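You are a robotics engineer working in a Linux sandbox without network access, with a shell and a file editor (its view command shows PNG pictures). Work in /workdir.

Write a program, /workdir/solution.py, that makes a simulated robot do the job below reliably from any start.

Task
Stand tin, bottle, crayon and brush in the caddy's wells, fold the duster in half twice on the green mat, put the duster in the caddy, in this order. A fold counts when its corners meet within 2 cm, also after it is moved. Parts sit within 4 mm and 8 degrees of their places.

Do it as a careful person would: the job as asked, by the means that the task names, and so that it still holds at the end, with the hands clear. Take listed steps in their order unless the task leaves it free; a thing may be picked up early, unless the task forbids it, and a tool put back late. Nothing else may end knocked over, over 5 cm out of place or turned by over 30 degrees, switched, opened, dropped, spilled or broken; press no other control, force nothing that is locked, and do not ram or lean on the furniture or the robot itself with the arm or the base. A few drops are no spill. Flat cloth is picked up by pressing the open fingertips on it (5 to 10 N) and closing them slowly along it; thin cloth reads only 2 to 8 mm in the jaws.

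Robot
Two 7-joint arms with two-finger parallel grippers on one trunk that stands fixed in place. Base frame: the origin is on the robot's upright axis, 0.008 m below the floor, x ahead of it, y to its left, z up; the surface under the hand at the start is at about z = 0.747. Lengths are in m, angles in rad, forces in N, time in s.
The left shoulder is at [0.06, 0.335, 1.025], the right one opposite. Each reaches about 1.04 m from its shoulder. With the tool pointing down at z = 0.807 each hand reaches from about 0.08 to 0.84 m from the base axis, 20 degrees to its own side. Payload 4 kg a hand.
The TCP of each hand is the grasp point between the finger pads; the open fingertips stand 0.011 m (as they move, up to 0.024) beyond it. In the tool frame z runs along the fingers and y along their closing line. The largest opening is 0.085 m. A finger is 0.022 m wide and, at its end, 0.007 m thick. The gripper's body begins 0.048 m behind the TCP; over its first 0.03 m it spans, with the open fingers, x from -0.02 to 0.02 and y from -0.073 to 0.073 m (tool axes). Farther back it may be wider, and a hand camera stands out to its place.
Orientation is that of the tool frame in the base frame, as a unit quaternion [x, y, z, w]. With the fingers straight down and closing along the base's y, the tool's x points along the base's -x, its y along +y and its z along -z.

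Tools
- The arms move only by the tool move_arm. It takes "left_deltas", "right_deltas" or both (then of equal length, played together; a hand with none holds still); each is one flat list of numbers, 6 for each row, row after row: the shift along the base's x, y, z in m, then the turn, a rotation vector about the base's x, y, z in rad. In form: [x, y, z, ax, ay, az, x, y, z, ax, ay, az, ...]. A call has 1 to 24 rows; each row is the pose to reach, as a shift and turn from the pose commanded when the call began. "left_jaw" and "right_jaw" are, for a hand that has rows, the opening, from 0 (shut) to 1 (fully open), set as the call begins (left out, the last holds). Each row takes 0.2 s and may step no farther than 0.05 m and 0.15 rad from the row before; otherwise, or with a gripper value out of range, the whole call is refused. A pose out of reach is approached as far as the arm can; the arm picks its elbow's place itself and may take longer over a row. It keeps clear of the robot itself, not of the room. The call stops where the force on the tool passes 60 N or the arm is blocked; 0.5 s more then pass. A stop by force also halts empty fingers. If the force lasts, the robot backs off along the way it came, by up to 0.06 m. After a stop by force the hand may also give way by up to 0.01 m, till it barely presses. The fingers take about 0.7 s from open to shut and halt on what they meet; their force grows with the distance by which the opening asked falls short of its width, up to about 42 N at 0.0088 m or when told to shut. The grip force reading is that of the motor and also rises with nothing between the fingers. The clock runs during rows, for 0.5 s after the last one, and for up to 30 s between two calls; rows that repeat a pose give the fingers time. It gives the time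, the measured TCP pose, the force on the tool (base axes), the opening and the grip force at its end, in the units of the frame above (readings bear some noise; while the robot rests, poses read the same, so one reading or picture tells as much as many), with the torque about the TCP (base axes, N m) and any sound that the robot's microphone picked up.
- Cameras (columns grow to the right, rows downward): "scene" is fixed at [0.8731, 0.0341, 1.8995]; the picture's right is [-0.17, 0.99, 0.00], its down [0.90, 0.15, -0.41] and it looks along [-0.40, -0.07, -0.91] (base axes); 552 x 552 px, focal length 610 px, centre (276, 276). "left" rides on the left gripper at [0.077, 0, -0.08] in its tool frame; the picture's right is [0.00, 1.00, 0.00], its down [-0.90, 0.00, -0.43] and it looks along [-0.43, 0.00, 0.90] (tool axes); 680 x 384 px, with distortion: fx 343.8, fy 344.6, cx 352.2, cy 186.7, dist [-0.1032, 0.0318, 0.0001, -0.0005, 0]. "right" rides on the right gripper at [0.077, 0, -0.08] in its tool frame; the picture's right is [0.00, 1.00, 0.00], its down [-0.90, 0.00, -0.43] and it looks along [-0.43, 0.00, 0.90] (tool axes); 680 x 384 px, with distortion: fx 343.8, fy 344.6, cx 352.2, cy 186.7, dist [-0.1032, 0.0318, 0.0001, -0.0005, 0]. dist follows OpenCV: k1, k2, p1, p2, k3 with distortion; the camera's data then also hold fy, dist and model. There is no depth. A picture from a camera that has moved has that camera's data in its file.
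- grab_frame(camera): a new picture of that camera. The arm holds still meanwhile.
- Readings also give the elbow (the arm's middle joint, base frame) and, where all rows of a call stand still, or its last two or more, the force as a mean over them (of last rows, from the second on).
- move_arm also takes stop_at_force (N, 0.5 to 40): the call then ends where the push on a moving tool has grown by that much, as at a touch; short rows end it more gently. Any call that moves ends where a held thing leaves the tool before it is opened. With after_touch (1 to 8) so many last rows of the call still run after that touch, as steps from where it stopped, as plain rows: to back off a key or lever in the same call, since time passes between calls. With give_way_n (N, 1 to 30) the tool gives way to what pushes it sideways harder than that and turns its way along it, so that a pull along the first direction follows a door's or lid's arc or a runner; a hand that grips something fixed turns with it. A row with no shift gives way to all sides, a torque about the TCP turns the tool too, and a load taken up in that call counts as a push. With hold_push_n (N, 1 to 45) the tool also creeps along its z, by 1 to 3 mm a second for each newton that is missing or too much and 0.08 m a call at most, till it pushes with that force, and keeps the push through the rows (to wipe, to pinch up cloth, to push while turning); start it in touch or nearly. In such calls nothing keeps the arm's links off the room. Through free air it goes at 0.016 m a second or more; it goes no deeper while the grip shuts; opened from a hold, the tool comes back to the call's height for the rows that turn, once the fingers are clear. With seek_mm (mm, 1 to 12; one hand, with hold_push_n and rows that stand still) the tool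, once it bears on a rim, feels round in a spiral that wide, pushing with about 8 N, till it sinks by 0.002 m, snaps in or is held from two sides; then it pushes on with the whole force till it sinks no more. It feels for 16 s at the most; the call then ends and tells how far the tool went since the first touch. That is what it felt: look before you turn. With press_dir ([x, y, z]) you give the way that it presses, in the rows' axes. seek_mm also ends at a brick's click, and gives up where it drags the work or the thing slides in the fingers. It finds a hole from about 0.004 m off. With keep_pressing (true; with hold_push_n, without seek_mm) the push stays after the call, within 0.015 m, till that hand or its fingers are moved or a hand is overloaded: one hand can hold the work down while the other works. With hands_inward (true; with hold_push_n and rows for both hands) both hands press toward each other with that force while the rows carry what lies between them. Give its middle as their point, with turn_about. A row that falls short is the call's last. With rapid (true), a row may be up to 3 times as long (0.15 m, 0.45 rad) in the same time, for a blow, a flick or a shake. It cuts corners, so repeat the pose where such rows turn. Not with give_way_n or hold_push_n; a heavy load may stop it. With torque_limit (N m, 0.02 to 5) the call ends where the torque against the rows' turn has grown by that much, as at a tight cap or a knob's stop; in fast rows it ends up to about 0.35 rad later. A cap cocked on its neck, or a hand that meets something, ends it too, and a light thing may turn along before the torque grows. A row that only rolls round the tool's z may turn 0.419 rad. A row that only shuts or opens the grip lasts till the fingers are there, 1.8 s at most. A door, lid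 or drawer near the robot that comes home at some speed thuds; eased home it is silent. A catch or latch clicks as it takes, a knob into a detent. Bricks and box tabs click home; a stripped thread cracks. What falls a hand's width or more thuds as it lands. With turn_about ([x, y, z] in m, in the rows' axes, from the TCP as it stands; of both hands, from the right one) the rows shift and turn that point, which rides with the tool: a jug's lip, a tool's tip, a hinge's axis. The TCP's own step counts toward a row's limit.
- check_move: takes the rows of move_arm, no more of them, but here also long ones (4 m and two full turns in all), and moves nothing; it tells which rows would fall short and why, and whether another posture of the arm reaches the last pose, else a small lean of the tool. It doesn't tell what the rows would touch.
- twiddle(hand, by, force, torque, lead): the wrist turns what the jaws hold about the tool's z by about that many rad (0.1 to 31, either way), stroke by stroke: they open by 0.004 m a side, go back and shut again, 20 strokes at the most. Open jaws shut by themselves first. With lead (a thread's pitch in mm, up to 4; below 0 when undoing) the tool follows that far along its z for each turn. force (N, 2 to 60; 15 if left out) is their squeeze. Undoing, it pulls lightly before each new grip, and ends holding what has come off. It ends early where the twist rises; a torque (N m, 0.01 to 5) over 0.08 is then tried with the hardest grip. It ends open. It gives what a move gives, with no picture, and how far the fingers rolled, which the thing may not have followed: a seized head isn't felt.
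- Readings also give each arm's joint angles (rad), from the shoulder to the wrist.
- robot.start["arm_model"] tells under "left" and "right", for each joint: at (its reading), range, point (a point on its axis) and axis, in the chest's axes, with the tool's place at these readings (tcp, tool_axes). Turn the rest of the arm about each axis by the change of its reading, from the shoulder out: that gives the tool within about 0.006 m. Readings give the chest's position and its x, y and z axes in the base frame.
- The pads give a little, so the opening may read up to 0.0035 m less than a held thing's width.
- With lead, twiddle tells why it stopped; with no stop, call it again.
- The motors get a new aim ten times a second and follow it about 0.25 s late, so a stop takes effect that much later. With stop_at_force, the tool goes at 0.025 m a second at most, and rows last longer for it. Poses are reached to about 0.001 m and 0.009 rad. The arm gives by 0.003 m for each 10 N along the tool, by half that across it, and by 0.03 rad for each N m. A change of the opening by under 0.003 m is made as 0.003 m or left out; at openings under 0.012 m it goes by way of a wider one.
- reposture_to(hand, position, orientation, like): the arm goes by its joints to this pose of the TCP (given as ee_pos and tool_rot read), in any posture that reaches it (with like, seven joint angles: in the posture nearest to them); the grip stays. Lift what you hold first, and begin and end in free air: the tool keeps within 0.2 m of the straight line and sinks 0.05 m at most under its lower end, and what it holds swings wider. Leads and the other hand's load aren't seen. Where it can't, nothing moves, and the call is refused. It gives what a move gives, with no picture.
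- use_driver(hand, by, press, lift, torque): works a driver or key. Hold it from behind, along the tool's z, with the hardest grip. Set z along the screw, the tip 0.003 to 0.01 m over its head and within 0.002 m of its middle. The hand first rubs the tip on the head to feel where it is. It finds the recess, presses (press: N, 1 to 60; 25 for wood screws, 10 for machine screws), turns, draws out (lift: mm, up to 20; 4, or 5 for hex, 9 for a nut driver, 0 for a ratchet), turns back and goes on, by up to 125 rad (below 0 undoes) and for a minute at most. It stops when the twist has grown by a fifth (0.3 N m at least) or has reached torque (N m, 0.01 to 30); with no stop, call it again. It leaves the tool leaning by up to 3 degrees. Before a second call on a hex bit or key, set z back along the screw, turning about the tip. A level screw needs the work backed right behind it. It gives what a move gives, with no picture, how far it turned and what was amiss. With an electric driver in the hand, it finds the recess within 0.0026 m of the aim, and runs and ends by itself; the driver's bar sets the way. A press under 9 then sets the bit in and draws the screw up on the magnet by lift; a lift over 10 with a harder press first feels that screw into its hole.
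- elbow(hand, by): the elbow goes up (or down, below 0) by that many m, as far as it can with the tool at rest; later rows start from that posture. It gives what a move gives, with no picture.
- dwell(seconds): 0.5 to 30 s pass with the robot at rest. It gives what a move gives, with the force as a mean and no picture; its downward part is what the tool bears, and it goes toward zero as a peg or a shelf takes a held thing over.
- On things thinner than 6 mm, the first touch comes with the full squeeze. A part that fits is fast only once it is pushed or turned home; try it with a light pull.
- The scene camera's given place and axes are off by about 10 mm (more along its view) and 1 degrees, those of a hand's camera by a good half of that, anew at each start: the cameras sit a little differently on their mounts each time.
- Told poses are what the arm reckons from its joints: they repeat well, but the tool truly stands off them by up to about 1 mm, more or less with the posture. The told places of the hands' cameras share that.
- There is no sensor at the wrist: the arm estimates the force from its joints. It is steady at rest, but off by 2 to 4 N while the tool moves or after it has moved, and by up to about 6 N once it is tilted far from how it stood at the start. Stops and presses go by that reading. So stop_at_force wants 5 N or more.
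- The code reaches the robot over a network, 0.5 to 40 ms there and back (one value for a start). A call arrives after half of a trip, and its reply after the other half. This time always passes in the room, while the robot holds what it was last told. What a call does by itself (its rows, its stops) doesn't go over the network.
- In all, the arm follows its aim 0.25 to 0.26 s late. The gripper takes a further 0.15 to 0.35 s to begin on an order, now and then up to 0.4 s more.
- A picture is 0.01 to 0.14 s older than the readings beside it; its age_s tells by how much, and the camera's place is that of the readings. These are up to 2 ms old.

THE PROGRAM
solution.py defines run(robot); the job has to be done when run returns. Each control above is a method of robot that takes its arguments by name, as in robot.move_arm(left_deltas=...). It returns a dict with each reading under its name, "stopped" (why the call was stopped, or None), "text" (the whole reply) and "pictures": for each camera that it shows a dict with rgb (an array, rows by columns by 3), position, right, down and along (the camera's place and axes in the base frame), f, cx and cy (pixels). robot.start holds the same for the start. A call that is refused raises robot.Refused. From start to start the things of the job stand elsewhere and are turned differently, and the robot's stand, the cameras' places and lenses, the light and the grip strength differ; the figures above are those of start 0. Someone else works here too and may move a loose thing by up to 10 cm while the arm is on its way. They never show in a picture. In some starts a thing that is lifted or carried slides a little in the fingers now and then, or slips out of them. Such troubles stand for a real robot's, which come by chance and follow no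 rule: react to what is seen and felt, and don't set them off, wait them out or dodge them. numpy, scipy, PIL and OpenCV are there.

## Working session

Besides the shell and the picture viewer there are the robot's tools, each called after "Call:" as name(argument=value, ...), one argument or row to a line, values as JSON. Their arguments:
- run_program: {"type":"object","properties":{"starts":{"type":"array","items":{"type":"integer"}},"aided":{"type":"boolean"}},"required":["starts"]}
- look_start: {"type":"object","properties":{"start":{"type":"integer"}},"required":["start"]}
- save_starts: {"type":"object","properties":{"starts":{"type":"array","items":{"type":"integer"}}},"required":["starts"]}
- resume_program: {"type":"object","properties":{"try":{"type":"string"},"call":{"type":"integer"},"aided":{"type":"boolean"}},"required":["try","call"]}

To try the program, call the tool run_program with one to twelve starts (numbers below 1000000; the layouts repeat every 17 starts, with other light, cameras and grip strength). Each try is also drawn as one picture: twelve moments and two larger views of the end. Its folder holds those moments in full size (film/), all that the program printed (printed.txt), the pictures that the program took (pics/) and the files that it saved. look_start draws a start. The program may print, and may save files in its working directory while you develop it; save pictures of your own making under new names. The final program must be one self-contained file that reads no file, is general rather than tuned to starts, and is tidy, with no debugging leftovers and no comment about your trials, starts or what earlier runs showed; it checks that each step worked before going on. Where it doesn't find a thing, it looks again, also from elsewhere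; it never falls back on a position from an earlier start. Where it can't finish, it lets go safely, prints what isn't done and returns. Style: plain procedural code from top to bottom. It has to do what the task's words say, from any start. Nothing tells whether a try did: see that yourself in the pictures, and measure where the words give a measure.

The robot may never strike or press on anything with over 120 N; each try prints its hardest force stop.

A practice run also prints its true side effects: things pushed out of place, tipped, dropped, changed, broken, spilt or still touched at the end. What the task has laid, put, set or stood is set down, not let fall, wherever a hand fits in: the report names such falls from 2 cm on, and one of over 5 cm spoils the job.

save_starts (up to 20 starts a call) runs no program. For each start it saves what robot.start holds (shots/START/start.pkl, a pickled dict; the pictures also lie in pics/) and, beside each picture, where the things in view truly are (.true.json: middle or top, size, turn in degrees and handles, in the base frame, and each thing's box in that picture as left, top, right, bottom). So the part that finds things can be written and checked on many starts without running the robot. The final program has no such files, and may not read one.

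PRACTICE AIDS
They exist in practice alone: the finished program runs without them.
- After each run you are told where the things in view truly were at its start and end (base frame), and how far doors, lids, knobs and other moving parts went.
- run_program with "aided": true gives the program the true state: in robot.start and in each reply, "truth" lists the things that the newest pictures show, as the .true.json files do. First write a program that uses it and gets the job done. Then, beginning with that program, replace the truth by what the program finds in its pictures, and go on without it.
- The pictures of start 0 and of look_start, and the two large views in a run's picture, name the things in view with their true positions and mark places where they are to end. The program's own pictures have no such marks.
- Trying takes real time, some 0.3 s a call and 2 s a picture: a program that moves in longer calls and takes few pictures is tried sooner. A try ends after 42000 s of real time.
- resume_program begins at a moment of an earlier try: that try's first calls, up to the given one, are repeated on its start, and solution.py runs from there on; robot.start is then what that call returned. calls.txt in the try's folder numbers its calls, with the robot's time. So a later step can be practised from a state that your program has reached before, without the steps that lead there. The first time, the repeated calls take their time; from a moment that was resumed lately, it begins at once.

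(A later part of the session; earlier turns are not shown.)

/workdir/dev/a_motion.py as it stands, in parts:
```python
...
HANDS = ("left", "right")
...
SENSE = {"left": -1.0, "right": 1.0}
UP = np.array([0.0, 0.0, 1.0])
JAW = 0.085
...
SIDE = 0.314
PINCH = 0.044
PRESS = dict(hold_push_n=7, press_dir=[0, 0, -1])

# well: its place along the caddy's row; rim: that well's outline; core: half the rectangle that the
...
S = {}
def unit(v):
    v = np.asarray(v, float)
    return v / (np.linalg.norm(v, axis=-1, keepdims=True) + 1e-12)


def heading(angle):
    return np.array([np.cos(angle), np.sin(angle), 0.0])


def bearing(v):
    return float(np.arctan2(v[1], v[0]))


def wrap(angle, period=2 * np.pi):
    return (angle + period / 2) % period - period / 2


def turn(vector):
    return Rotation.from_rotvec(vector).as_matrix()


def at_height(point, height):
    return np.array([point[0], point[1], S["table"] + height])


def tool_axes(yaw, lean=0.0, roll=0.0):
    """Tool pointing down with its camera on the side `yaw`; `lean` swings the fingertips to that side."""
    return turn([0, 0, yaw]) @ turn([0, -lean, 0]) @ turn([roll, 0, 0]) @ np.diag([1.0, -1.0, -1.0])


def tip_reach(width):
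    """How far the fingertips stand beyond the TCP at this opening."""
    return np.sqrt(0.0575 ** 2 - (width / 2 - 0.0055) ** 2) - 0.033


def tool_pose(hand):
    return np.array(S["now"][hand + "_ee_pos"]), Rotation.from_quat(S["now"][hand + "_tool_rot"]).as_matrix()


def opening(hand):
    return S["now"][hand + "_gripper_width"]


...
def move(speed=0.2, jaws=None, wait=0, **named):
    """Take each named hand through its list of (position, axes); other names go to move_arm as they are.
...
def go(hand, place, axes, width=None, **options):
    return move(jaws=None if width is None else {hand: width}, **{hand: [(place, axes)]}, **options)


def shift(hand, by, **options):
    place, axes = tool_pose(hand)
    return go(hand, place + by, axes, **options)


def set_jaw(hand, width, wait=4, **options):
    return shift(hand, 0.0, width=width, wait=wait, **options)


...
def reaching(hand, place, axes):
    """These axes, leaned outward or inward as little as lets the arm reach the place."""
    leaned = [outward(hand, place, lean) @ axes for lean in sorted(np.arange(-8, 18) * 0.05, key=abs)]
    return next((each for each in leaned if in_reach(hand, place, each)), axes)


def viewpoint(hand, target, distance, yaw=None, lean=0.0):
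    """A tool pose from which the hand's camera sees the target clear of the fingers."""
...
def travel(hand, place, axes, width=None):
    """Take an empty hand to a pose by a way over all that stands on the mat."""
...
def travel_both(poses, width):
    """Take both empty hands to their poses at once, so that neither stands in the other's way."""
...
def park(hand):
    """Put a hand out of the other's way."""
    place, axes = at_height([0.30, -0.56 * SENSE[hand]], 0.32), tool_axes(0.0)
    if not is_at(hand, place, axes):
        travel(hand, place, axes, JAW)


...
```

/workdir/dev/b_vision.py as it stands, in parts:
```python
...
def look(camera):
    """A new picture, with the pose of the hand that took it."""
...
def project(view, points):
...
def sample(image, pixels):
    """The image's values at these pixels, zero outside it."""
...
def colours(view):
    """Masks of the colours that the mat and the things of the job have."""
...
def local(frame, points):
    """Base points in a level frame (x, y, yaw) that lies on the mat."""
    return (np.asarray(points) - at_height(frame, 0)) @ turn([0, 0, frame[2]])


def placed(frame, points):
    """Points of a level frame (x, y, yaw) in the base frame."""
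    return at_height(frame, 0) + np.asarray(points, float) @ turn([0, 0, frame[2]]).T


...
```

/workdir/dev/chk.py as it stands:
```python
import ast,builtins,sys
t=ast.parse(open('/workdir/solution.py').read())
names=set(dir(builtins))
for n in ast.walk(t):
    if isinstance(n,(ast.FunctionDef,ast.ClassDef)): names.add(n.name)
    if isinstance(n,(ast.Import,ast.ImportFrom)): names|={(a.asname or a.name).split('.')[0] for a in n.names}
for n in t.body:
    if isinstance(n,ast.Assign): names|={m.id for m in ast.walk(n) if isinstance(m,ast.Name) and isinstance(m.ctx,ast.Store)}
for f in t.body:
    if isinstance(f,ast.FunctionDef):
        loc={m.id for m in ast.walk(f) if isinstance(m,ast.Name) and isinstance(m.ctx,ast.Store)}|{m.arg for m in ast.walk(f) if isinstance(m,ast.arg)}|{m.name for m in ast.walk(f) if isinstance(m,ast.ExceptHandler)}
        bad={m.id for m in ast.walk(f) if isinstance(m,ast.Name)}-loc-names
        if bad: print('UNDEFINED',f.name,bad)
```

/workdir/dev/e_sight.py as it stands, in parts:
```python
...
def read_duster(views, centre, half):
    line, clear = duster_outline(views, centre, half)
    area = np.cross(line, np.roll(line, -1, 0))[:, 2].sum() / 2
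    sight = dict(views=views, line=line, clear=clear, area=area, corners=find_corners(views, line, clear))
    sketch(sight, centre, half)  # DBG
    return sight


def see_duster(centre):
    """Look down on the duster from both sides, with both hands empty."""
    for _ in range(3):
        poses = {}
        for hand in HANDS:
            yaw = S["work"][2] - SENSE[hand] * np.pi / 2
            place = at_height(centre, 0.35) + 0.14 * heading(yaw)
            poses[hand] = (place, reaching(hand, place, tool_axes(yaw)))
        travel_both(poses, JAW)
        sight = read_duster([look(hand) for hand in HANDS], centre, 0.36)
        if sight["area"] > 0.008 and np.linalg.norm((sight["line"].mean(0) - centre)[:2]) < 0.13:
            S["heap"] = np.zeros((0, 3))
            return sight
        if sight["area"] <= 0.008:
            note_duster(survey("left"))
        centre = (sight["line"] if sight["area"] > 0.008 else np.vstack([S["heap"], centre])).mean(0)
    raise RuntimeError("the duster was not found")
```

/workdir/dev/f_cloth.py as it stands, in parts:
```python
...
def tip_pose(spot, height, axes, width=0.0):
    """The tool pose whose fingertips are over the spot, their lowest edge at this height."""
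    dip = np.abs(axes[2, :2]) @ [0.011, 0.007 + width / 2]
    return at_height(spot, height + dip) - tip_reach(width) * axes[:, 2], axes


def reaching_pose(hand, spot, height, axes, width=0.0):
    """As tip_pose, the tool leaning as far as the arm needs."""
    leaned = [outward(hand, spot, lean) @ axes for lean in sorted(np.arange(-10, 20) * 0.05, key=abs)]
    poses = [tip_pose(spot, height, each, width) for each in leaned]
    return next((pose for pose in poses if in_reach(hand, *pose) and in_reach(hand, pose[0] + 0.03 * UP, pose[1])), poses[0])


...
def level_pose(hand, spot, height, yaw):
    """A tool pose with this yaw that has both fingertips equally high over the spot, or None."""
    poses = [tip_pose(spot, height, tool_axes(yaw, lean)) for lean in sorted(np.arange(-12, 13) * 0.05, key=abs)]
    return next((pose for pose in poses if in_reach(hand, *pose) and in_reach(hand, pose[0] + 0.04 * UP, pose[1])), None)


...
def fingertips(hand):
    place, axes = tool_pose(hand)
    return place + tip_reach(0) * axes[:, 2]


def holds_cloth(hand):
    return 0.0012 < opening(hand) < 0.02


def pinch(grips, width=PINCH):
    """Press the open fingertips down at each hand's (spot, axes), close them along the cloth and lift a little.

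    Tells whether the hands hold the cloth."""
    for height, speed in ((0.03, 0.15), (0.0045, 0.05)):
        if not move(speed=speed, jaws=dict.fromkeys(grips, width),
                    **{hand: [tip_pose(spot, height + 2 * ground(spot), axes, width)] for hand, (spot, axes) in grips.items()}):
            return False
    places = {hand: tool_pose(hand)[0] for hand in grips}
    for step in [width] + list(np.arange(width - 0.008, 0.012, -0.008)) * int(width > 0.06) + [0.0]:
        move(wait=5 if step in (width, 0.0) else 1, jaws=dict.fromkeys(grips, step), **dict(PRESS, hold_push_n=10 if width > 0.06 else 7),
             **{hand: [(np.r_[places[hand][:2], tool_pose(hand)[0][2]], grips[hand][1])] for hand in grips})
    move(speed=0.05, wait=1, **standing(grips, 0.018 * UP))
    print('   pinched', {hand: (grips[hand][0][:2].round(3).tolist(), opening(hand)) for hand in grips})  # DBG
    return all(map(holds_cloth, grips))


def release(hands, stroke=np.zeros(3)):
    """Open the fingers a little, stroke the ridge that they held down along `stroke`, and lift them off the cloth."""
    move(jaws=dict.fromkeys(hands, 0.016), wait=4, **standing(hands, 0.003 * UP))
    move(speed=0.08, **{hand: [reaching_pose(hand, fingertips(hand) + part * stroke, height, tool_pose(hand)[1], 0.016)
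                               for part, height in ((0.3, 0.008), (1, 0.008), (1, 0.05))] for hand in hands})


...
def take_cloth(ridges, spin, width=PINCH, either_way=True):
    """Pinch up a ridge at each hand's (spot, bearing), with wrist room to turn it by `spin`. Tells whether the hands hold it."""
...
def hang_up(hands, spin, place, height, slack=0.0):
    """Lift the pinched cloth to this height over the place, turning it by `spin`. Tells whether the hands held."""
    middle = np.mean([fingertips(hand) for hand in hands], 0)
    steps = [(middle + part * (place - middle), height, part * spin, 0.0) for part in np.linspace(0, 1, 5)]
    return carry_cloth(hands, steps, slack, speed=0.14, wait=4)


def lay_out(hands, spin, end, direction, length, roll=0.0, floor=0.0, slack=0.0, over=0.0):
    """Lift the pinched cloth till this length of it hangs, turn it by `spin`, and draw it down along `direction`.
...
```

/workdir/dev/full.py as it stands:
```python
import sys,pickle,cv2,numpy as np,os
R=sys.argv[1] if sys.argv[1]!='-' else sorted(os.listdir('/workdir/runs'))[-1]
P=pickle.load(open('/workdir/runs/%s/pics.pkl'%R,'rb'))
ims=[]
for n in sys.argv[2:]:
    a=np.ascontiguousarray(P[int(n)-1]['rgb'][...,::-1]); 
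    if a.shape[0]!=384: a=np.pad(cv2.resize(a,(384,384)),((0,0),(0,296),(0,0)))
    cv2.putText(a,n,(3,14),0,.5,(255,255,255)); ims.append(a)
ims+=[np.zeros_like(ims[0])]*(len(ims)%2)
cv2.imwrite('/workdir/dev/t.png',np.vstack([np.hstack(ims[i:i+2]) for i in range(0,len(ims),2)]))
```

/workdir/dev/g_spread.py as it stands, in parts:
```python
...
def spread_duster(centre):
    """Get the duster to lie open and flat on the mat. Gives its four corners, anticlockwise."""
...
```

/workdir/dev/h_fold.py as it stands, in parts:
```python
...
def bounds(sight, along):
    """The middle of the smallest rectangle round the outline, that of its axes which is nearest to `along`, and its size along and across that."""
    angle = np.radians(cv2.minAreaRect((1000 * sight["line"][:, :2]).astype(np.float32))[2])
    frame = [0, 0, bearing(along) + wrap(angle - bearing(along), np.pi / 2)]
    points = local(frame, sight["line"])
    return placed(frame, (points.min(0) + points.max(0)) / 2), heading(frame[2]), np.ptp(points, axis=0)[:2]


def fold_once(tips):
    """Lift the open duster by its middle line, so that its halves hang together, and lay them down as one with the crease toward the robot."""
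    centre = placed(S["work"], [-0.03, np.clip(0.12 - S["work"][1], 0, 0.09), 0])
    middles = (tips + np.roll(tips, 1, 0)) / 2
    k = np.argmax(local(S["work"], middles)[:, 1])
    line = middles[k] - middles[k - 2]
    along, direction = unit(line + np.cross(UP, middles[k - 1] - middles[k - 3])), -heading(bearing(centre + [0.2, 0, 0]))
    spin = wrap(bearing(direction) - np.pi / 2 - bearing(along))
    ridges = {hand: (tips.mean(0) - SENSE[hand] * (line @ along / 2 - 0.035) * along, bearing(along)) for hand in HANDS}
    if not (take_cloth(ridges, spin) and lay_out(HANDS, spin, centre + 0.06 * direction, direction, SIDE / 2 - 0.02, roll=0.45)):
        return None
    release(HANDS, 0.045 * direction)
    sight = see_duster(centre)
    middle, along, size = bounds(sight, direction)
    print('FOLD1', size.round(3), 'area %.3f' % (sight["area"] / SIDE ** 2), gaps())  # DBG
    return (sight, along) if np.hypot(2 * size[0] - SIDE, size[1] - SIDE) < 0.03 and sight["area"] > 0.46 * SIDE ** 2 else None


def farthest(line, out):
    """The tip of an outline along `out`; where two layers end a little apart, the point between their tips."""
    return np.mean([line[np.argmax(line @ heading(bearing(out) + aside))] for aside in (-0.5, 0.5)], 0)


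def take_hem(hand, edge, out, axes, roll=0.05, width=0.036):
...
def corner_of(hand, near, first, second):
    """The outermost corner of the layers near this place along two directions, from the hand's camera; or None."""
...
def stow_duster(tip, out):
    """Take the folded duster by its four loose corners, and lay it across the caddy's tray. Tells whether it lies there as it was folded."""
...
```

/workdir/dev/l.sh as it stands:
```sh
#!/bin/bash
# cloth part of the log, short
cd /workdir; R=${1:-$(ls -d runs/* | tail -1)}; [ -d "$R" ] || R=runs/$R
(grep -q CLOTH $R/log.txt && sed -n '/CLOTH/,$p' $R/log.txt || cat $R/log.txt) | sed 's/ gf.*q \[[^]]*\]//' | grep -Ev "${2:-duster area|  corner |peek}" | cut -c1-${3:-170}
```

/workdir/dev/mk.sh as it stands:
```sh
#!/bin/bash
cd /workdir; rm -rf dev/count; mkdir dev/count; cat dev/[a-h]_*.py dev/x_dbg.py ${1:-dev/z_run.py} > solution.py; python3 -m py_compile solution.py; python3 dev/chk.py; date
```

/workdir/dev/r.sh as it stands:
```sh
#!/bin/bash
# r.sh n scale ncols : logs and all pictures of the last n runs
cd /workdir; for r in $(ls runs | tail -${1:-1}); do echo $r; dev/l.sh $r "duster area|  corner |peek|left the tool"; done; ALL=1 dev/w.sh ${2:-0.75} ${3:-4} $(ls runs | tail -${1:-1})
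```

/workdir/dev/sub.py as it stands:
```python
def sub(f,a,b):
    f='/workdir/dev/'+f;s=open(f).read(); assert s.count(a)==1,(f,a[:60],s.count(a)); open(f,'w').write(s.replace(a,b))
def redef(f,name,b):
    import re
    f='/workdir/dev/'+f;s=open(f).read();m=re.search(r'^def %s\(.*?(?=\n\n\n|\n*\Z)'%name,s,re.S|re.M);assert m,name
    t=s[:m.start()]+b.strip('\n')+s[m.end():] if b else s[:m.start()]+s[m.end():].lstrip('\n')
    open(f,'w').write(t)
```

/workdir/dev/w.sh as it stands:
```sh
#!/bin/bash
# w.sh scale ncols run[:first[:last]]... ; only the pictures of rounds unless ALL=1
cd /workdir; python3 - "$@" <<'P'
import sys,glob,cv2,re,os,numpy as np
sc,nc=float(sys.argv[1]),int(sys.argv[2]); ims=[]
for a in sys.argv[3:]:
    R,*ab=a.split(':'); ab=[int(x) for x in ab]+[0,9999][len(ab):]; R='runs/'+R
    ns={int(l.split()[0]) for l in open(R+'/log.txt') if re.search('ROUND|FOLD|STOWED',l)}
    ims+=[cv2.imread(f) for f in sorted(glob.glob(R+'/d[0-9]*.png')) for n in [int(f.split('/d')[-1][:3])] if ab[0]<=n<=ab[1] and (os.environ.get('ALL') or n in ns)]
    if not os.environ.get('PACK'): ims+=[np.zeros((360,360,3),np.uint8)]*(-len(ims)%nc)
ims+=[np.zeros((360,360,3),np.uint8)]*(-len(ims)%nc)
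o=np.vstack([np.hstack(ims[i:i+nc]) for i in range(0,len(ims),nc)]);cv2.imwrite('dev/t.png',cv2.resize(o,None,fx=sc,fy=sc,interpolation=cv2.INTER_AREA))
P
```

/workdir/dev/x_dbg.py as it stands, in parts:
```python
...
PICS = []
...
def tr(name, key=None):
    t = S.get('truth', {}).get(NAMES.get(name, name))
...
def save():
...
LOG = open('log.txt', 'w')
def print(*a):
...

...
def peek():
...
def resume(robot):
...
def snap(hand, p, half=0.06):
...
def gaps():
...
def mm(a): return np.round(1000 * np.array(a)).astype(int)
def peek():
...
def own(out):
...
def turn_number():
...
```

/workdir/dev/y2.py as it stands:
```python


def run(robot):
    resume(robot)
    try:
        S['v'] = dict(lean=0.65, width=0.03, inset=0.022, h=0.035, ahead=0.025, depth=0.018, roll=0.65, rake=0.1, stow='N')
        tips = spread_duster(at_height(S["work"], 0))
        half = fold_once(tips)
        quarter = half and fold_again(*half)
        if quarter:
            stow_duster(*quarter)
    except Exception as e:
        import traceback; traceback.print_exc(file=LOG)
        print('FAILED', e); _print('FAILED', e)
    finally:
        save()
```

View /workdir/dev/t.png

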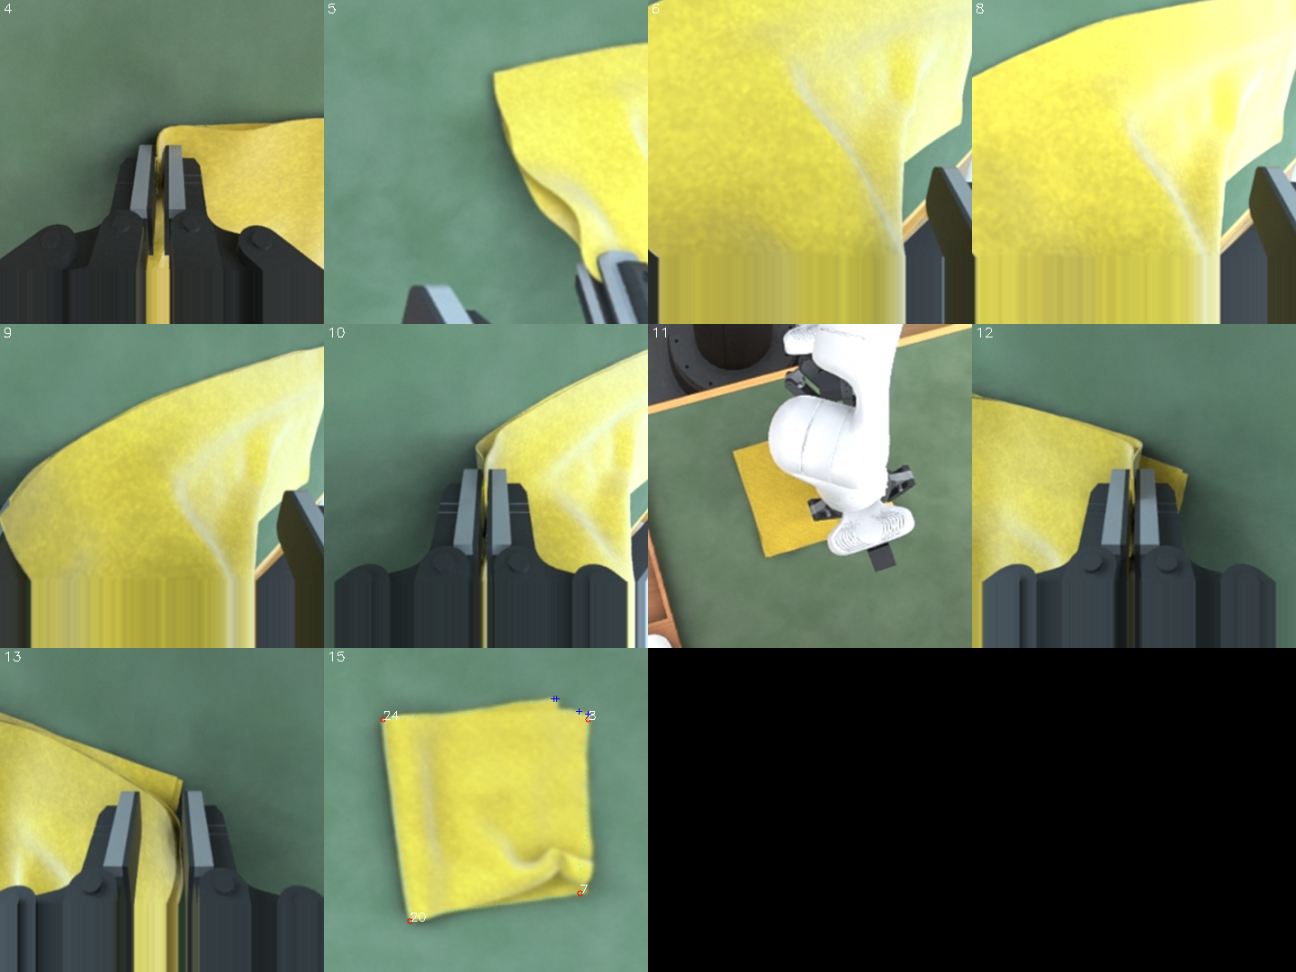

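```bash
cd /workdir; python3 dev/full.py - 6 8 9 12
```

```text
(no output)
```

View /workdir/dev/t.png

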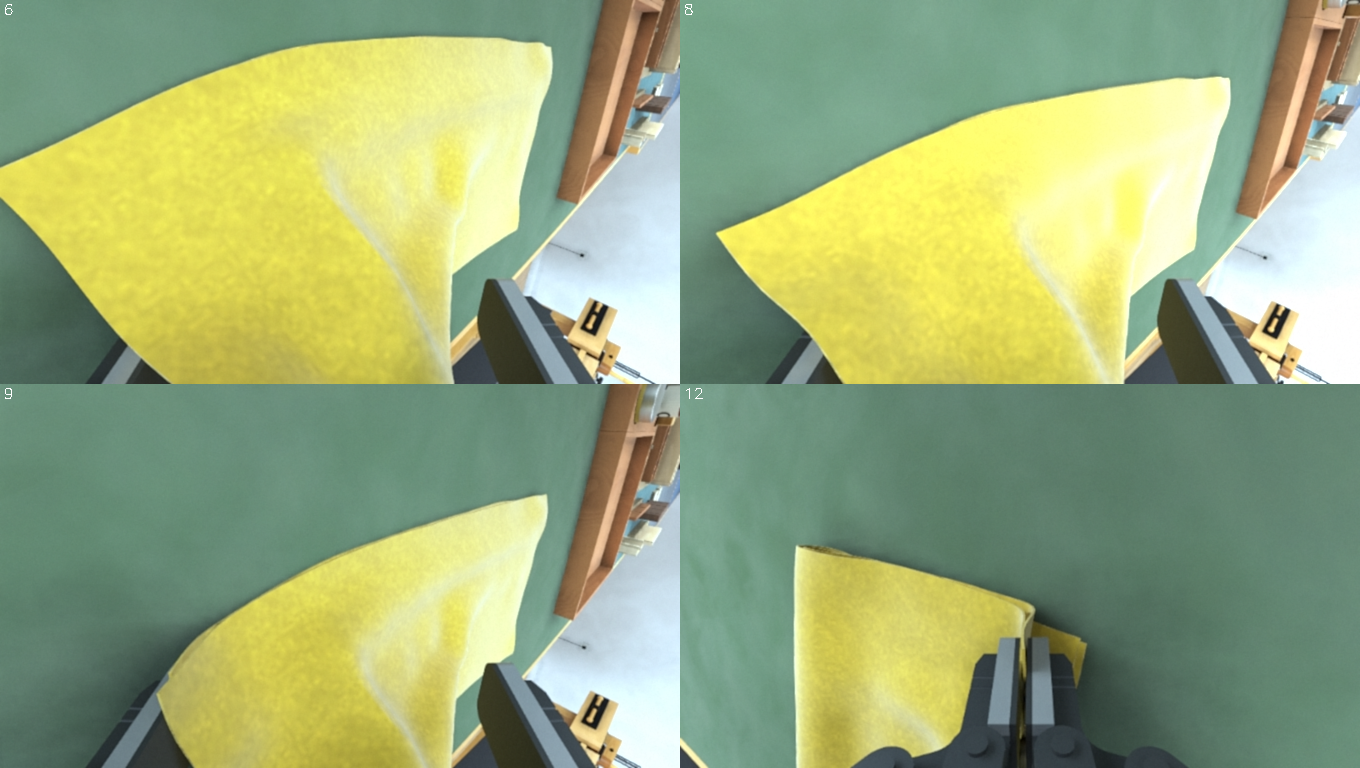

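```bash
cd /workdir/dev; cat > /tmp/p.py <<'E'
import sys; sys.path.insert(0,'/workdir/dev')
from sub import *
redef('h_fold.py','take_hem','''
def take_crease(hand, edge, out, axes, width=0.046):
    """Pin both layers with one fingertip, and push their crease up against it with the other, which starts on the bare mat."""
    spot, axes = edge - (width / 2 - 0.004) * out, turn(0.03 * np.cross(UP, out)) @ axes
    if not all(go(hand, *tip_pose(spot, height, axes, width), width, speed=speed) for height, speed in ((0.03, 0.15), (0.0035, 0.05))):
        return False
    place = tool_pose(hand)[0]
    for step in list(np.arange(width, 0.012, -0.006)) + [0.0]:
        go(hand, np.r_[place[:2], tool_pose(hand)[0][2]] - (width - step) / 2 * out, axes, step,
           wait=5 if step in (width, 0.0) else 1, **dict(PRESS, hold_push_n=10))
    shift(hand, 0.012 * UP, speed=0.05, wait=1)
    print('   hem', hand, opening(hand))  # DBG
    return holds_cloth(hand)
''')
redef('h_fold.py','trace_hem','''
def corner_on_pad(hand, out):
    """How far the corner that lies on the finger toward `out` reaches up its pad, and beyond its middle; or None."""
    (place, axes), view = tool_pose(hand), look(hand)
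    beyond, depth = [each.ravel() for each in np.meshgrid(np.arange(-0.004, 0.045, 0.0005), np.arange(0.004, 0.04, 0.0005))]
    pad = np.stack([beyond, np.full_like(depth, np.sign(axes[:, 1] @ out) * (opening(hand) / 2 - 0.002)), tip_reach(opening(hand)) - depth], 1)
    cloth = sample(colours(view)["cloth"], project(view, place + pad @ axes.T)) > 0.9
    k = np.argmax(np.where(cloth, beyond + depth, -1))
    return (depth[k], beyond[k]) if cloth.sum() > 100 else None


def trace_hem(hand, first, corner, along, out, roll=0.75):
    """Slip a finger under the hem where it is raised, run it along under both layers to their corner, and close on them.

    Gives where the corner is in the fingers, as corner_on_pad does."""
    axes = turn(roll * np.cross(UP, out)) @ tool_axes(bearing(along))

    def pose(spot, height=0.002, width=JAW):
        return tip_pose(spot - width / 2 * np.cos(roll) * out, height, axes, width)

    way_in = [pose(first + 0.06 * out, 0.02), pose(first + 0.04 * out), pose(first), pose(first + 0.025 * along)]
    if not (travel(hand, *pose(first + 0.09 * out, 0.11), JAW) and move(speed=0.07, wait=1, **{hand: way_in})):
        return None
    corner = corner_of(hand, corner, along, out)
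    if corner is None:
        return None
    last = corner - 0.012 * along - 0.015 * out
    grip = go(hand, *pose(last), speed=0.04, wait=1) and corner_on_pad(hand, out)
    S['oc']('traced %s' % mm(grip or 0), hand)  # DBG
    if not grip:
        return None
    for width in np.arange(0.07, 0.01, -0.014):
        set_jaw(hand, width, wait=2)
        go(hand, *pose(last, 0.004, width))
    set_jaw(hand, 0.0)
    return grip if holds_cloth(hand) else None
''')
redef('h_fold.py','fold_again','''
def fold_again(sight, crease):
    """Take the left end of the halved duster by its crease and its loose corners, and turn that half over onto the other.

    Gives the tip at which the four corners meet and the way it points, or None."""
    way, v = np.cross(UP, crease), S['v']
    closed, loose, target = [farthest(sight["line"], unit(out)) for out in (crease - way, -crease - way, way - crease)]
    frame = [*target[:2], bearing(way)]  # DBG
    def oc(tag, hand='scene'):  # DBG
        peek() if hand == 'scene' else snap(hand, fingertips(hand), 0.07)  # DBG
        print('  ', tag, mm(local(frame, tr('duster', 'own_corners'))).tolist(), [opening(h) for h in HANDS], mm(local(frame, fingertips('left'))))  # DBG
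    S['oc'] = oc  # DBG

    def axes(hand, angle):
        if hand == "left":
            return turn((0.6 * np.cos(angle) + 0.15) * np.cross(way, UP)) @ tool_axes(bearing(-crease))
        return turn(0.65 * np.cross(UP, crease)) @ tool_axes(bearing(-way) - angle)

    def turn_over(marks):
        goals = {"left": target - (grip[0] + v['short']) * way + grip[1] * crease, "right": target - 0.02 * way + (SIDE / 2 - 0.048) * crease}
        return move(speed=0.08, wait=1, **{hand: [
            reaching_pose(hand, starts[hand] + part * (goals[hand] - starts[hand]), height, axes(hand, angle))
            for part, height, angle in marks] for hand in HANDS}) and all(map(holds_cloth, HANDS))

    travel("left", *viewpoint("left", closed - 0.16 * way - 0.05 * crease, 0.28, bearing(-crease)), JAW)
    level = level_pose("right", closed + 0.018 * way, 0.0, bearing(-way))
    if not (level and travel("right", *reaching_pose("right", closed + 0.02 * way, 0.11, level[1]), JAW)):
        return None
    closed = corner_of("right", closed, -way, crease)
    if closed is None or not take_crease("right", closed + 0.018 * way, crease, level[1]):
        return None
    starts = {"right": closed + 0.028 * way - 0.066 * crease}
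    go("right", *reaching_pose("right", starts["right"], 0.06, axes("right", 0.3)), speed=0.05, wait=1)
    grip = trace_hem("left", starts["right"] - 0.018 * crease, loose, -crease, -way)
    if not grip:
        return None
    oc('closed', 'left')  # DBG
    starts["left"] = fingertips("left")
    if not turn_over([(0.15, 0.045, 1.0), (0.35, 0.085, 1.4), (0.55, 0.095, 1.9), (0.75, 0.07, 2.4), (0.88, 0.04, 2.8)]):
        return None
    target = corner_of("left", target, way, -crease)
    oc('aim %s' % mm(local(frame, target)), 'left')  # DBG
    if target is None or not turn_over([(1.0, 0.005, 3.14)]):
        return None
    oc('down', 'left')  # DBG
    set_jaw("right", 0.016)
    go("right", *reaching_pose("right", fingertips("right") + 0.02 * crease, 0.01, axes("right", 3.14), 0.016), speed=0.05)
    go("right", *reaching_pose("right", fingertips("right") + 0.04 * crease, 0.05, axes("right", 3.14), 0.016), speed=0.05)
    oc('right off', 'left')  # DBG
    park("right")
    shift("left", 0.003 * UP, width=0.014, wait=4)
    go("left", *reaching_pose("left", fingertips("left") + v['stroke'] * way, 0.04, axes("left", 3.14), 0.016), speed=0.05)
    oc('away', 'left')  # DBG
    park("left")
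    sight = see_duster(sight["line"].mean(0) + SIDE / 4 * way)
    middle, along, size = bounds(sight, way)
    print('FOLD2', size.round(3), 'area %.3f' % (sight["area"] / SIDE ** 2), gaps())  # DBG
    out = unit(along + np.cross(UP, along))
    print('   own', own(out))  # DBG
    return (farthest(sight["line"], out), out) if np.abs(size - SIDE / 2).max() < 0.018 else None
''')
E
python3 /tmp/p.py; cat > y8.py <<'E'


def run(robot):
    resume(robot)
    try:
        centre = at_height(S["work"], 0) + [0, 0.09, 0]
        global sketch
        old, sketch = sketch, lambda s, c, h: h > 0.3 and len(PICS) > 3 and old(s, c, h)
        sight = see_duster(centre)
        middle, crease, size = bounds(sight, -heading(bearing(centre + [0.2, 0, 0])))
        S['v'] = dict(short=0.004, stroke=0.012, stow='N')
        S['v'].update([dict(), dict()][turn_number()])
        quarter = fold_again(sight, crease)
        if quarter: stow_duster(*quarter)
    except Exception as e:
        import traceback; traceback.print_exc(file=LOG)
    finally:
        save()
E
./mk.sh dev/y8.py
```

```text
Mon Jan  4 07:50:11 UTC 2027
```

Call:
resume_program(
  try="060_start2",
  call=212,
  aided=true,
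)

```text
start 2: the program ran to its end; ended at 526 s after 85 calls; force stops 0; side effects: none; picture: runs/064_start2/film.png
truly, at the start (base frame, m): caddy middle [0.625, -0.274, 0.75], turned -80.0 degrees; wax tin middle [0.49, -0.112, 0.752], turned 163.0 degrees; oil bottle middle [0.617, -0.022, 0.777], turned 168.0 degrees; filler crayon middle [0.589, -0.128, 0.77], turned 173.0 degrees; buffing brush middle [0.561, 0.058, 0.754], turned 101.0 degrees; duster middle [0.52, 0.252, 0.756], its own corners [[0.632, 0.278, 0.738], [0.528, 0.262, 0.738], [0.391, 0.161, 0.738], [0.537, 0.309, 0.74]], 26% lying open; green mat top [0.706, 0.01, 0.737], turned 99.0 degrees; caddy top [0.592, -0.279, 0.742], turned 100.0 degrees; drawer pull middle [0.526, -0.569, 0.758], turned -81.0 degrees; short divider middle [0.719, -0.509, 0.753], turned -81.0 degrees
truly, at the end (base frame, m): caddy middle [0.625, -0.274, 0.75], turned -80.0 degrees; wax tin middle [0.725, -0.176, 0.764], turned 146.0 degrees; oil bottle middle [0.735, -0.236, 0.789], turned -166.0 degrees; filler crayon middle [0.744, -0.289, 0.782], turned 51.0 degrees; buffing brush middle [0.753, -0.344, 0.766], turned 10.0 degrees; duster middle [0.581, -0.272, 0.753], its own corners [[0.663, -0.332, 0.773], [0.666, -0.321, 0.771], [0.663, -0.328, 0.766], [0.66, -0.323, 0.764]], 22% lying open; green mat top [0.706, 0.01, 0.737], turned 99.0 degrees; caddy top [0.593, -0.28, 0.742], turned 100.0 degrees; short divider middle [0.719, -0.509, 0.753], turned -81.0 degrees; drawer pull middle [0.526, -0.569, 0.758], turned -81.0 degrees; long divider middle [0.604, -0.583, 0.753], turned -81.0 degrees; short divider middle [0.726, -0.551, 0.753], turned -81.0 degrees; drawer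 side middle [0.732, -0.593, 0.765], turned -81.0 degrees; drawer pull middle [0.535, -0.628, 0.758], turned -81.0 degrees; drawer side middle [0.739, -0.638, 0.765], turned -81.0 degrees
```

```bash
cd /workdir; dev/r.sh 1 0.9 4
```

```text
064_start2
  3   !short [0.464 0.246 0.774] 414.1 right [0.4615, 0.2436, 0.7663] F [0.4, 0.5, 1.5] w 0.0024 
  3    hem right 0.0024
  6    traced [27 11] [[-311, 18, 25], [-300, 29, 11], [-4, -6, 1], [-9, -3, 1]] [0.0852, 0.0024] [-254    9   25]
  7    closed [[-307, 15, 33], [-298, 26, 22], [-4, -6, 1], [-9, -3, 1]] [0.0021, 0.0024] [-289    9   13]
  9    aim [-3 -3  0] [[-53, -3, 67], [-57, 7, 57], [-4, -6, 1], [-9, -3, 1]] [0.0021, 0.0024] [-62  -8  43]
 10    down [[-24, -10, 33], [-30, 0, 23], [-2, -4, 1], [-7, -2, 1]] [0.0021, 0.0024] [-34 -14   9]
 11    right off [[-24, -10, 33], [-30, 0, 23], [-2, -4, 1], [-7, -2, 1]] [0.0021, 0.0165] [-35 -14   8]
 12    away [[-4, -6, 6], [-22, 7, 8], [-2, -4, 1], [-6, -2, 1]] [0.0141, 0.0852] [-23 -14  46]
 14 FOLD2 [0.157 0.168] area 0.256 gaps [22, 4, 23, 7, 5, 19] z [6. 8. 1. 1.]
 14    own [[0, -7, 6], [-4, 15, 8], [2, -6, 1], [2, -2, 1]]
 15   !short [0.586 0.016 0.872] 474.3 right [0.5998, -0.0727, 0.8889] F [-1.2, -0.9, 0.0] w 0.0852 ['right hand out of reach, approached as far as the arm can: row 5 (ro
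 15   !reposture 486.5 right [0.5864, 0.016, 0.9113] F [-1.0, 0.4, 0.1] w 0.0852 
 16    gather 0.021 0.08
 16    pinched {'right': ([0.605, -0.005], 0.0045)}
 17 HELD 0.0045 [[4, 0, 45], [-2, 1, 48], [3, -2, 38], [-5, 0, 27]]
 19 STOWED [0.147 0.155] area 0.195 gaps [11, 6, 9, 13, 8, 9] z [36. 34. 29. 27.] 0.096
 19    own [[3, -5, 36], [0, 6, 34], [1, -2, 29], [-4, 1, 27]]
```

View /workdir/dev/t.png

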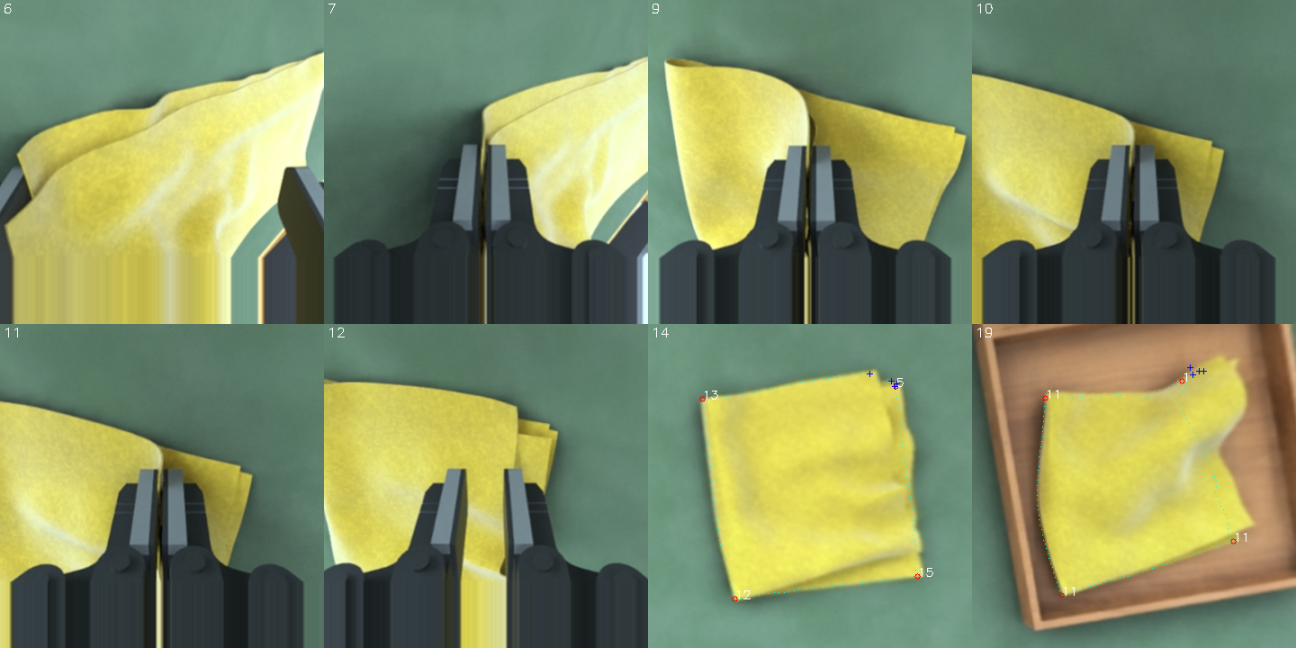

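```bash
cd /workdir/dev; cat > /tmp/p.py <<'E'
import sys; sys.path.insert(0,'/workdir/dev')
from sub import *
redef('h_fold.py','take_crease','')
redef('h_fold.py','fold_once','''
def fold_once(tips):
    """Lift the open duster by its middle line, so that its halves hang together, and lay them down as one.

    The crease comes toward the robot, and the left hand keeps hold of it. Gives the sight of it and the way the crease faces, or None."""
    centre = placed(S["work"], [-0.02, np.clip(0.12 - S["work"][1], 0, 0.09), 0])
    middles = (tips + np.roll(tips, 1, 0)) / 2
    k = np.argmax(local(S["work"], middles)[:, 1])
    line = middles[k] - middles[k - 2]
    along, crease = unit(line + np.cross(UP, middles[k - 1] - middles[k - 3])), -heading(bearing(centre + [0.2, 0, 0]))
    spin = wrap(bearing(crease) - np.pi / 2 - bearing(along))
    ridges = {hand: (tips.mean(0) - SENSE[hand] * (line @ along / 2 - 0.035) * along, bearing(along)) for hand in HANDS}
    if not (take_cloth(ridges, spin) and lay_out(HANDS, spin, centre + 0.06 * crease, crease, SIDE / 2 - 0.02, roll=0.45)):
        return None
    release(["right"], 0.045 * crease)
    travel("right", *overlook("right", centre - 0.05 * along), JAW)
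    sight = read_duster([look("right")], centre, 0.36)
    if sight["area"] < 0.38 * SIDE ** 2:
        return None
    _, crease, size = bounds(sight, crease)
    print('FOLD1', size.round(3), 'area %.3f' % (sight["area"] / SIDE ** 2), gaps())  # DBG
    return (sight, crease) if np.hypot(2 * size[0] - SIDE, size[1] - SIDE) < 0.03 else None
''')
sub('e_sight.py','''def see_duster(centre):''','''def overlook(hand, centre):
    """The pose from which the hand's camera looks down on this place from the hand's own side."""
    yaw = S["work"][2] - SENSE[hand] * np.pi / 2
    place = at_height(centre, 0.35) + 0.14 * heading(yaw)
    return place, reaching(hand, place, tool_axes(yaw))


def see_duster(centre):''')
sub('e_sight.py','''        poses = {}
        for hand in HANDS:
            yaw = S["work"][2] - SENSE[hand] * np.pi / 2
            place = at_height(centre, 0.35) + 0.14 * heading(yaw)
            poses[hand] = (place, reaching(hand, place, tool_axes(yaw)))
        travel_both(poses, JAW)
''','''        travel_both({hand: overlook(hand, centre) for hand in HANDS}, JAW)
''')
redef('h_fold.py','trace_hem','''
def scoop_pose(spot, along, out, height=0.002, width=JAW):
    """The tool pose that leans toward `out`, with its camera toward `along` and its lower fingertip at the spot."""
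    axes = turn(SCOOP * np.cross(UP, out)) @ tool_axes(bearing(along))
    return tip_pose(spot - width / 2 * np.cos(SCOOP) * out, height, axes, width)


def slip_under(hand, spot, along, out):
    """Bring the lower finger from the side `out` under a raised edge, and a little way along it."""
    way_in = [scoop_pose(spot + step, along, out, height) for step, height in (
        (0.06 * out, 0.02), (0.04 * out, 0.002), (0.0, 0.002), (0.025 * along * (hand == "left"), 0.002))]
    return travel(hand, *scoop_pose(spot + 0.08 * out, along, out, 0.1), JAW) and move(speed=0.07, wait=1, **{hand: way_in})


def trace_edge(hand, corner, along, out, margin, depth):
    """Run the finger that is under the edge along to this margin before the corner, and close on all layers.

    Gives where the corner is in the fingers, as corner_on_pad does."""
    corner = corner_of(hand, corner, along, out)
    if corner is None:
        return None
    spot = corner - margin * along - depth * out
    grip = go(hand, *scoop_pose(spot, along, out), speed=0.04, wait=1) and corner_on_pad(hand, out)
    S['oc']('traced %s' % mm(grip or 0), hand)  # DBG
    if not grip:
        return None
    for width in np.arange(0.07, 0.01, -0.014):
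        set_jaw(hand, width, wait=2)
        go(hand, *scoop_pose(spot, along, out, 0.004, width))
    set_jaw(hand, 0.0)
    return grip if holds_cloth(hand) else None
''')
s=open('/workdir/dev/h_fold.py').read()
a=s.index('''    travel("left", *viewpoint("left", closed - 0.16'''); b=s.index('''    if not grip:
        return None
    oc('closed\'''')
s=s[:a]+'''    held = at_height(fingertips("left"), 0) - 0.015 * crease
    go("left", *tip_pose(held, 0.05, turn(0.3 * np.cross(way, UP)) @ tool_pose("left")[1]), speed=0.05)
    if not (holds_cloth("left") and slip_under("right", held + 0.04 * way - 0.012 * crease, -way, crease)):
        return None
    oc('under', 'right')  # DBG
    go("left", *tip_pose(held + 0.012 * crease, 0.012, tool_pose("left")[1]), speed=0.05)
    set_jaw("left", 0.02)
    shift("left", -0.06 * way + 0.03 * UP, speed=0.06)
    travel("left", *scoop_pose(closed - 0.14 * way - 0.05 * crease, -crease, -way, 0.13))
    oc('left off', 'right')  # DBG
    grip = trace_edge("right", closed, -way, crease, 0.018, 0.012)
    if not grip:
        return None
    inset = grip[0]
    starts = {"right": fingertips("right") + 0.01 * way - 0.02 * crease}
    go("right", *reaching_pose("right", starts["right"], 0.065, axes("right", 0.3)), speed=0.05, wait=1)
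    grip = slip_under("left", starts["right"] - 0.018 * crease, -crease, -way) and trace_edge("left", loose, -crease, -way, 0.012, 0.015)
'''+s[b:]
s=s.replace("(SIDE / 2 - 0.048) * crease","(SIDE / 2 - inset - 0.008) * crease")
open('/workdir/dev/h_fold.py','w').write(s)
sub('a_motion.py','PINCH = 0.044\n','PINCH = 0.044\nSCOOP = 0.75\n')
sub('y2.py',"lean=0.65, width=0.03, inset=0.022, h=0.035, ahead=0.025, depth=0.018, roll=0.65, rake=0.1,","short=0.004, stroke=0.012,")
E
python3 /tmp/p.py; ./mk.sh dev/y2.py
```

```text
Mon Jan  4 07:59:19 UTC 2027
```

Call:
resume_program(
  try="031_start2",
  call=194,
  aided=true,
)

```text
start 2: the program ran to its end; ended at 397 s after 21 calls; force stops 0; side effects: care cloth is still touched; picture: runs/065_start2/film.png
truly, at the start (base frame, m): caddy middle [0.625, -0.274, 0.75], turned -80.0 degrees; wax tin middle [0.49, -0.112, 0.752], turned 163.0 degrees; oil bottle middle [0.617, -0.022, 0.777], turned 168.0 degrees; filler crayon middle [0.589, -0.128, 0.77], turned 173.0 degrees; buffing brush middle [0.561, 0.058, 0.754], turned 101.0 degrees; duster middle [0.52, 0.252, 0.756], its own corners [[0.632, 0.278, 0.738], [0.528, 0.262, 0.738], [0.391, 0.161, 0.738], [0.537, 0.309, 0.74]], 26% lying open; green mat top [0.706, 0.01, 0.737], turned 99.0 degrees; caddy top [0.592, -0.279, 0.742], turned 100.0 degrees; drawer pull middle [0.526, -0.569, 0.758], turned -81.0 degrees; short divider middle [0.719, -0.509, 0.753], turned -81.0 degrees
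truly, at the end (base frame, m): caddy middle [0.625, -0.274, 0.75], turned -80.0 degrees; wax tin middle [0.725, -0.176, 0.764], turned 146.0 degrees; oil bottle middle [0.735, -0.236, 0.789], turned -166.0 degrees; filler crayon middle [0.744, -0.289, 0.782], turned 51.0 degrees; buffing brush middle [0.753, -0.344, 0.766], turned 10.0 degrees; duster middle [0.534, 0.123, 0.748], its own corners [[0.579, 0.294, 0.738], [0.571, 0.282, 0.738], [0.618, -0.028, 0.738], [0.627, -0.02, 0.738]], 45% lying open; green mat top [0.706, 0.01, 0.737], turned 99.0 degrees; caddy top [0.593, -0.28, 0.742], turned 100.0 degrees; scrap tray middle [0.419, 0.462, 0.748], turned -81.0 degrees
```

```bash
cd /workdir; dev/r.sh 1 0.75 5
```

```text
065_start2
  2 ROUND 0 364.3 area 0.99 1111 h [ 1  7  4 -1] depth [2 4 2 5] [313 316 314 312] [446 442]
  2    pinched {'left': ([0.55, 0.153], 0.0021), 'right': ([0.585, -0.088], 0.0021)}
  3 FOLD1 [0.16  0.328] area 0.482 gaps [13, 11, 313, 316, 323, 307] z [1. 1. 1. 1.]
  3   !short [0.43  0.183 0.879] 396.3 right [0.4506, 0.1439, 0.9106] F [-0.3, -2.2, 0.8] w 0.0852 ['right hand out of reach, approached as far as the arm can: row 1 (row
  3   !short [0.43  0.183 0.879] 397.1 right [0.4506, 0.144, 0.9108] F [-0.6, -1.9, 0.9] w 0.0852 ['right hand out of reach, approached as far as the arm can: row 1 (row 
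```

View /workdir/dev/t.png

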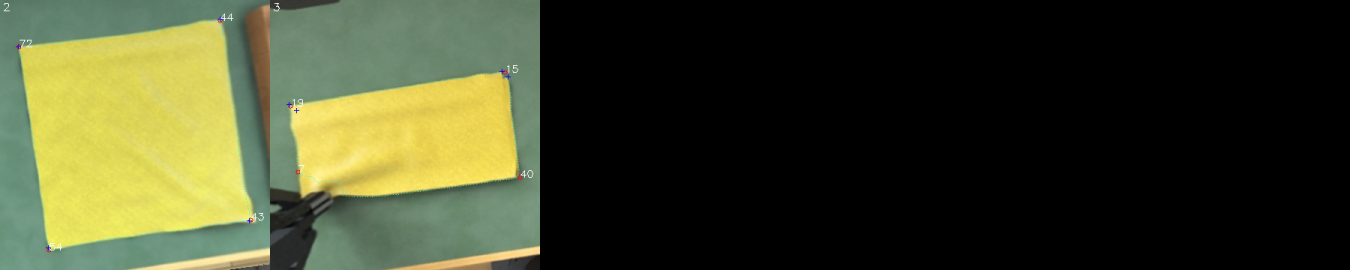

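```bash
cd /workdir; grep short runs/065_start2/log.txt | head -1 | cut -c100-400; tail -6 runs/065_start2/moves.txt | cut -c1-120; cat > dev/y9.py <<'E'


def run(robot):
    resume(robot)
    try:
        width, slow, force = [(0.044, 0, 7), (0.044, 1, 7), (0.034, 0, 7), (0.034, 1, 7), (0.034, 0, 10), (0.028, 0, 7)][turn_number()]
        tips = spread_duster(at_height(S["work"], 0))
        centre = placed(S["work"], [-0.02, np.clip(0.12 - S["work"][1], 0, 0.09), 0])
        middles = (tips + np.roll(tips, 1, 0)) / 2
        k = np.argmax(local(S["work"], middles)[:, 1])
        line = middles[k] - middles[k - 2]
        along, crease = unit(line + np.cross(UP, middles[k - 1] - middles[k - 3])), -heading(bearing(centre + [0.2, 0, 0]))
        spin = wrap(bearing(crease) - np.pi / 2 - bearing(along))
        ridges = {hand: (tips.mean(0) - SENSE[hand] * (line @ along / 2 - 0.035) * along, bearing(along)) for hand in HANDS}
        def oc(tag, pics=()):
            for h in pics: snap(h, fingertips(h), 0.04)
            if not pics: look('scene')
            a, b = fingertips('left'), fingertips('right')
            print(tag, mm(local([*((a + b) / 2)[:2], bearing(a - b) - np.pi / 2], tr('duster', 'own_corners'))).tolist(), [opening(h) for h in HANDS])
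        print(width, slow, force, mm(local([*tips.mean(0)[:2], bearing(along) - np.pi / 2], tr('duster', 'own_corners'))).tolist())
        S['slow'], S['force'] = slow, force
        take_cloth(ridges, spin, width); oc('pinched', HANDS)
        hang_up(HANDS, spin, centre - 0.157 * crease, 0.162); oc('hung')
        lay_out(HANDS, 0.0, centre + 0.06 * crease, crease, SIDE / 2 - 0.02, roll=0.45); oc('laid')
        release(HANDS, 0.045 * crease); oc('released', HANDS)
    except Exception as e:
        import traceback; traceback.print_exc(file=LOG)
    finally:
        save()
E
cd dev; python3 - <<'E'
from sub import *
sub('f_cloth.py',"* int(width > 0.06) +","* int(width > 0.06 or S.get('slow', 0)) +")
sub('f_cloth.py',"10 if width > 0.06 else 7)","10 if width > 0.06 else S.get('force', 7))")
E
./mk.sh dev/y9.py
```

```text
gf 0.2 q [1.1, 0.6, -0.0, 1.6, 0.9, 0.7, -0.5] ['right hand out of reach, approached as far as the arm can: row 1 (row 1: the arm would meet the other arm; short by 0.013 m and 0.122 rad)']
2 386.4 right [0.4357, -0.0227, 0.8715] [1.4, 0.5, 0.7, 2.1, -0.2, 0.3, -2.0] [-0.9, 0.0, -1.3] 0.0159
2 388.6 right [0.5605, -0.0711, 1.0872] [0.6, 0.6, 0.3, 0.8, -0.1, 1.7, -1.8] [-0.8, 0.0, 2.6] 0.0852
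3 390.3 left [0.4613, 0.2338, 0.8134] [-0.1, 0.5, -0.3, 2.3, 0.5, 0.1, -2.4] [0.6, -2.1, 0.8] 0.0021
3 395.6 right [0.4504, 0.1442, 0.9105] [1.1, 0.6, -0.0, 1.6, 0.9, 0.7, -0.5] [-0.5, -1.9, 0.8] 0.0852
3 396.3 right [0.4506, 0.1439, 0.9106] [1.1, 0.6, -0.0, 1.6, 0.9, 0.7, -0.5] [-0.3, -2.2, 0.8] 0.0852
3 397.1 right [0.4506, 0.144, 0.9108] [1.1, 0.6, -0.0, 1.6, 0.9, 0.7, -0.5] [-0.6, -1.9, 0.9] 0.0852
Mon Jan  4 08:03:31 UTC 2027
```

Call:
resume_program(
  try="031_start2",
  call=194,
  aided=true,
)

```text
start 2: the program ran to its end; ended at 388 s after 20 calls; force stops 0; side effects: none; picture: runs/066_start2/film.png
truly, at the start (base frame, m): caddy middle [0.625, -0.274, 0.75], turned -80.0 degrees; wax tin middle [0.49, -0.112, 0.752], turned 163.0 degrees; oil bottle middle [0.617, -0.022, 0.777], turned 168.0 degrees; filler crayon middle [0.589, -0.128, 0.77], turned 173.0 degrees; buffing brush middle [0.561, 0.058, 0.754], turned 101.0 degrees; duster middle [0.52, 0.252, 0.756], its own corners [[0.632, 0.278, 0.738], [0.528, 0.262, 0.738], [0.391, 0.161, 0.738], [0.537, 0.309, 0.74]], 26% lying open; green mat top [0.706, 0.01, 0.737], turned 99.0 degrees; caddy top [0.592, -0.279, 0.742], turned 100.0 degrees; drawer pull middle [0.526, -0.569, 0.758], turned -81.0 degrees; short divider middle [0.719, -0.509, 0.753], turned -81.0 degrees
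truly, at the end (base frame, m): caddy middle [0.625, -0.274, 0.75], turned -80.0 degrees; wax tin middle [0.725, -0.176, 0.764], turned 146.0 degrees; oil bottle middle [0.735, -0.236, 0.789], turned -166.0 degrees; filler crayon middle [0.744, -0.289, 0.782], turned 51.0 degrees; buffing brush middle [0.753, -0.344, 0.766], turned 10.0 degrees; duster middle [0.537, 0.123, 0.74], its own corners [[0.58, 0.296, 0.738], [0.579, 0.285, 0.738], [0.633, -0.025, 0.738], [0.634, -0.017, 0.738]], 51% lying open; green mat top [0.706, 0.01, 0.737], turned 99.0 degrees; caddy top [0.593, -0.28, 0.742], turned 100.0 degrees; scrap tray middle [0.419, 0.462, 0.748], turned -81.0 degrees
```

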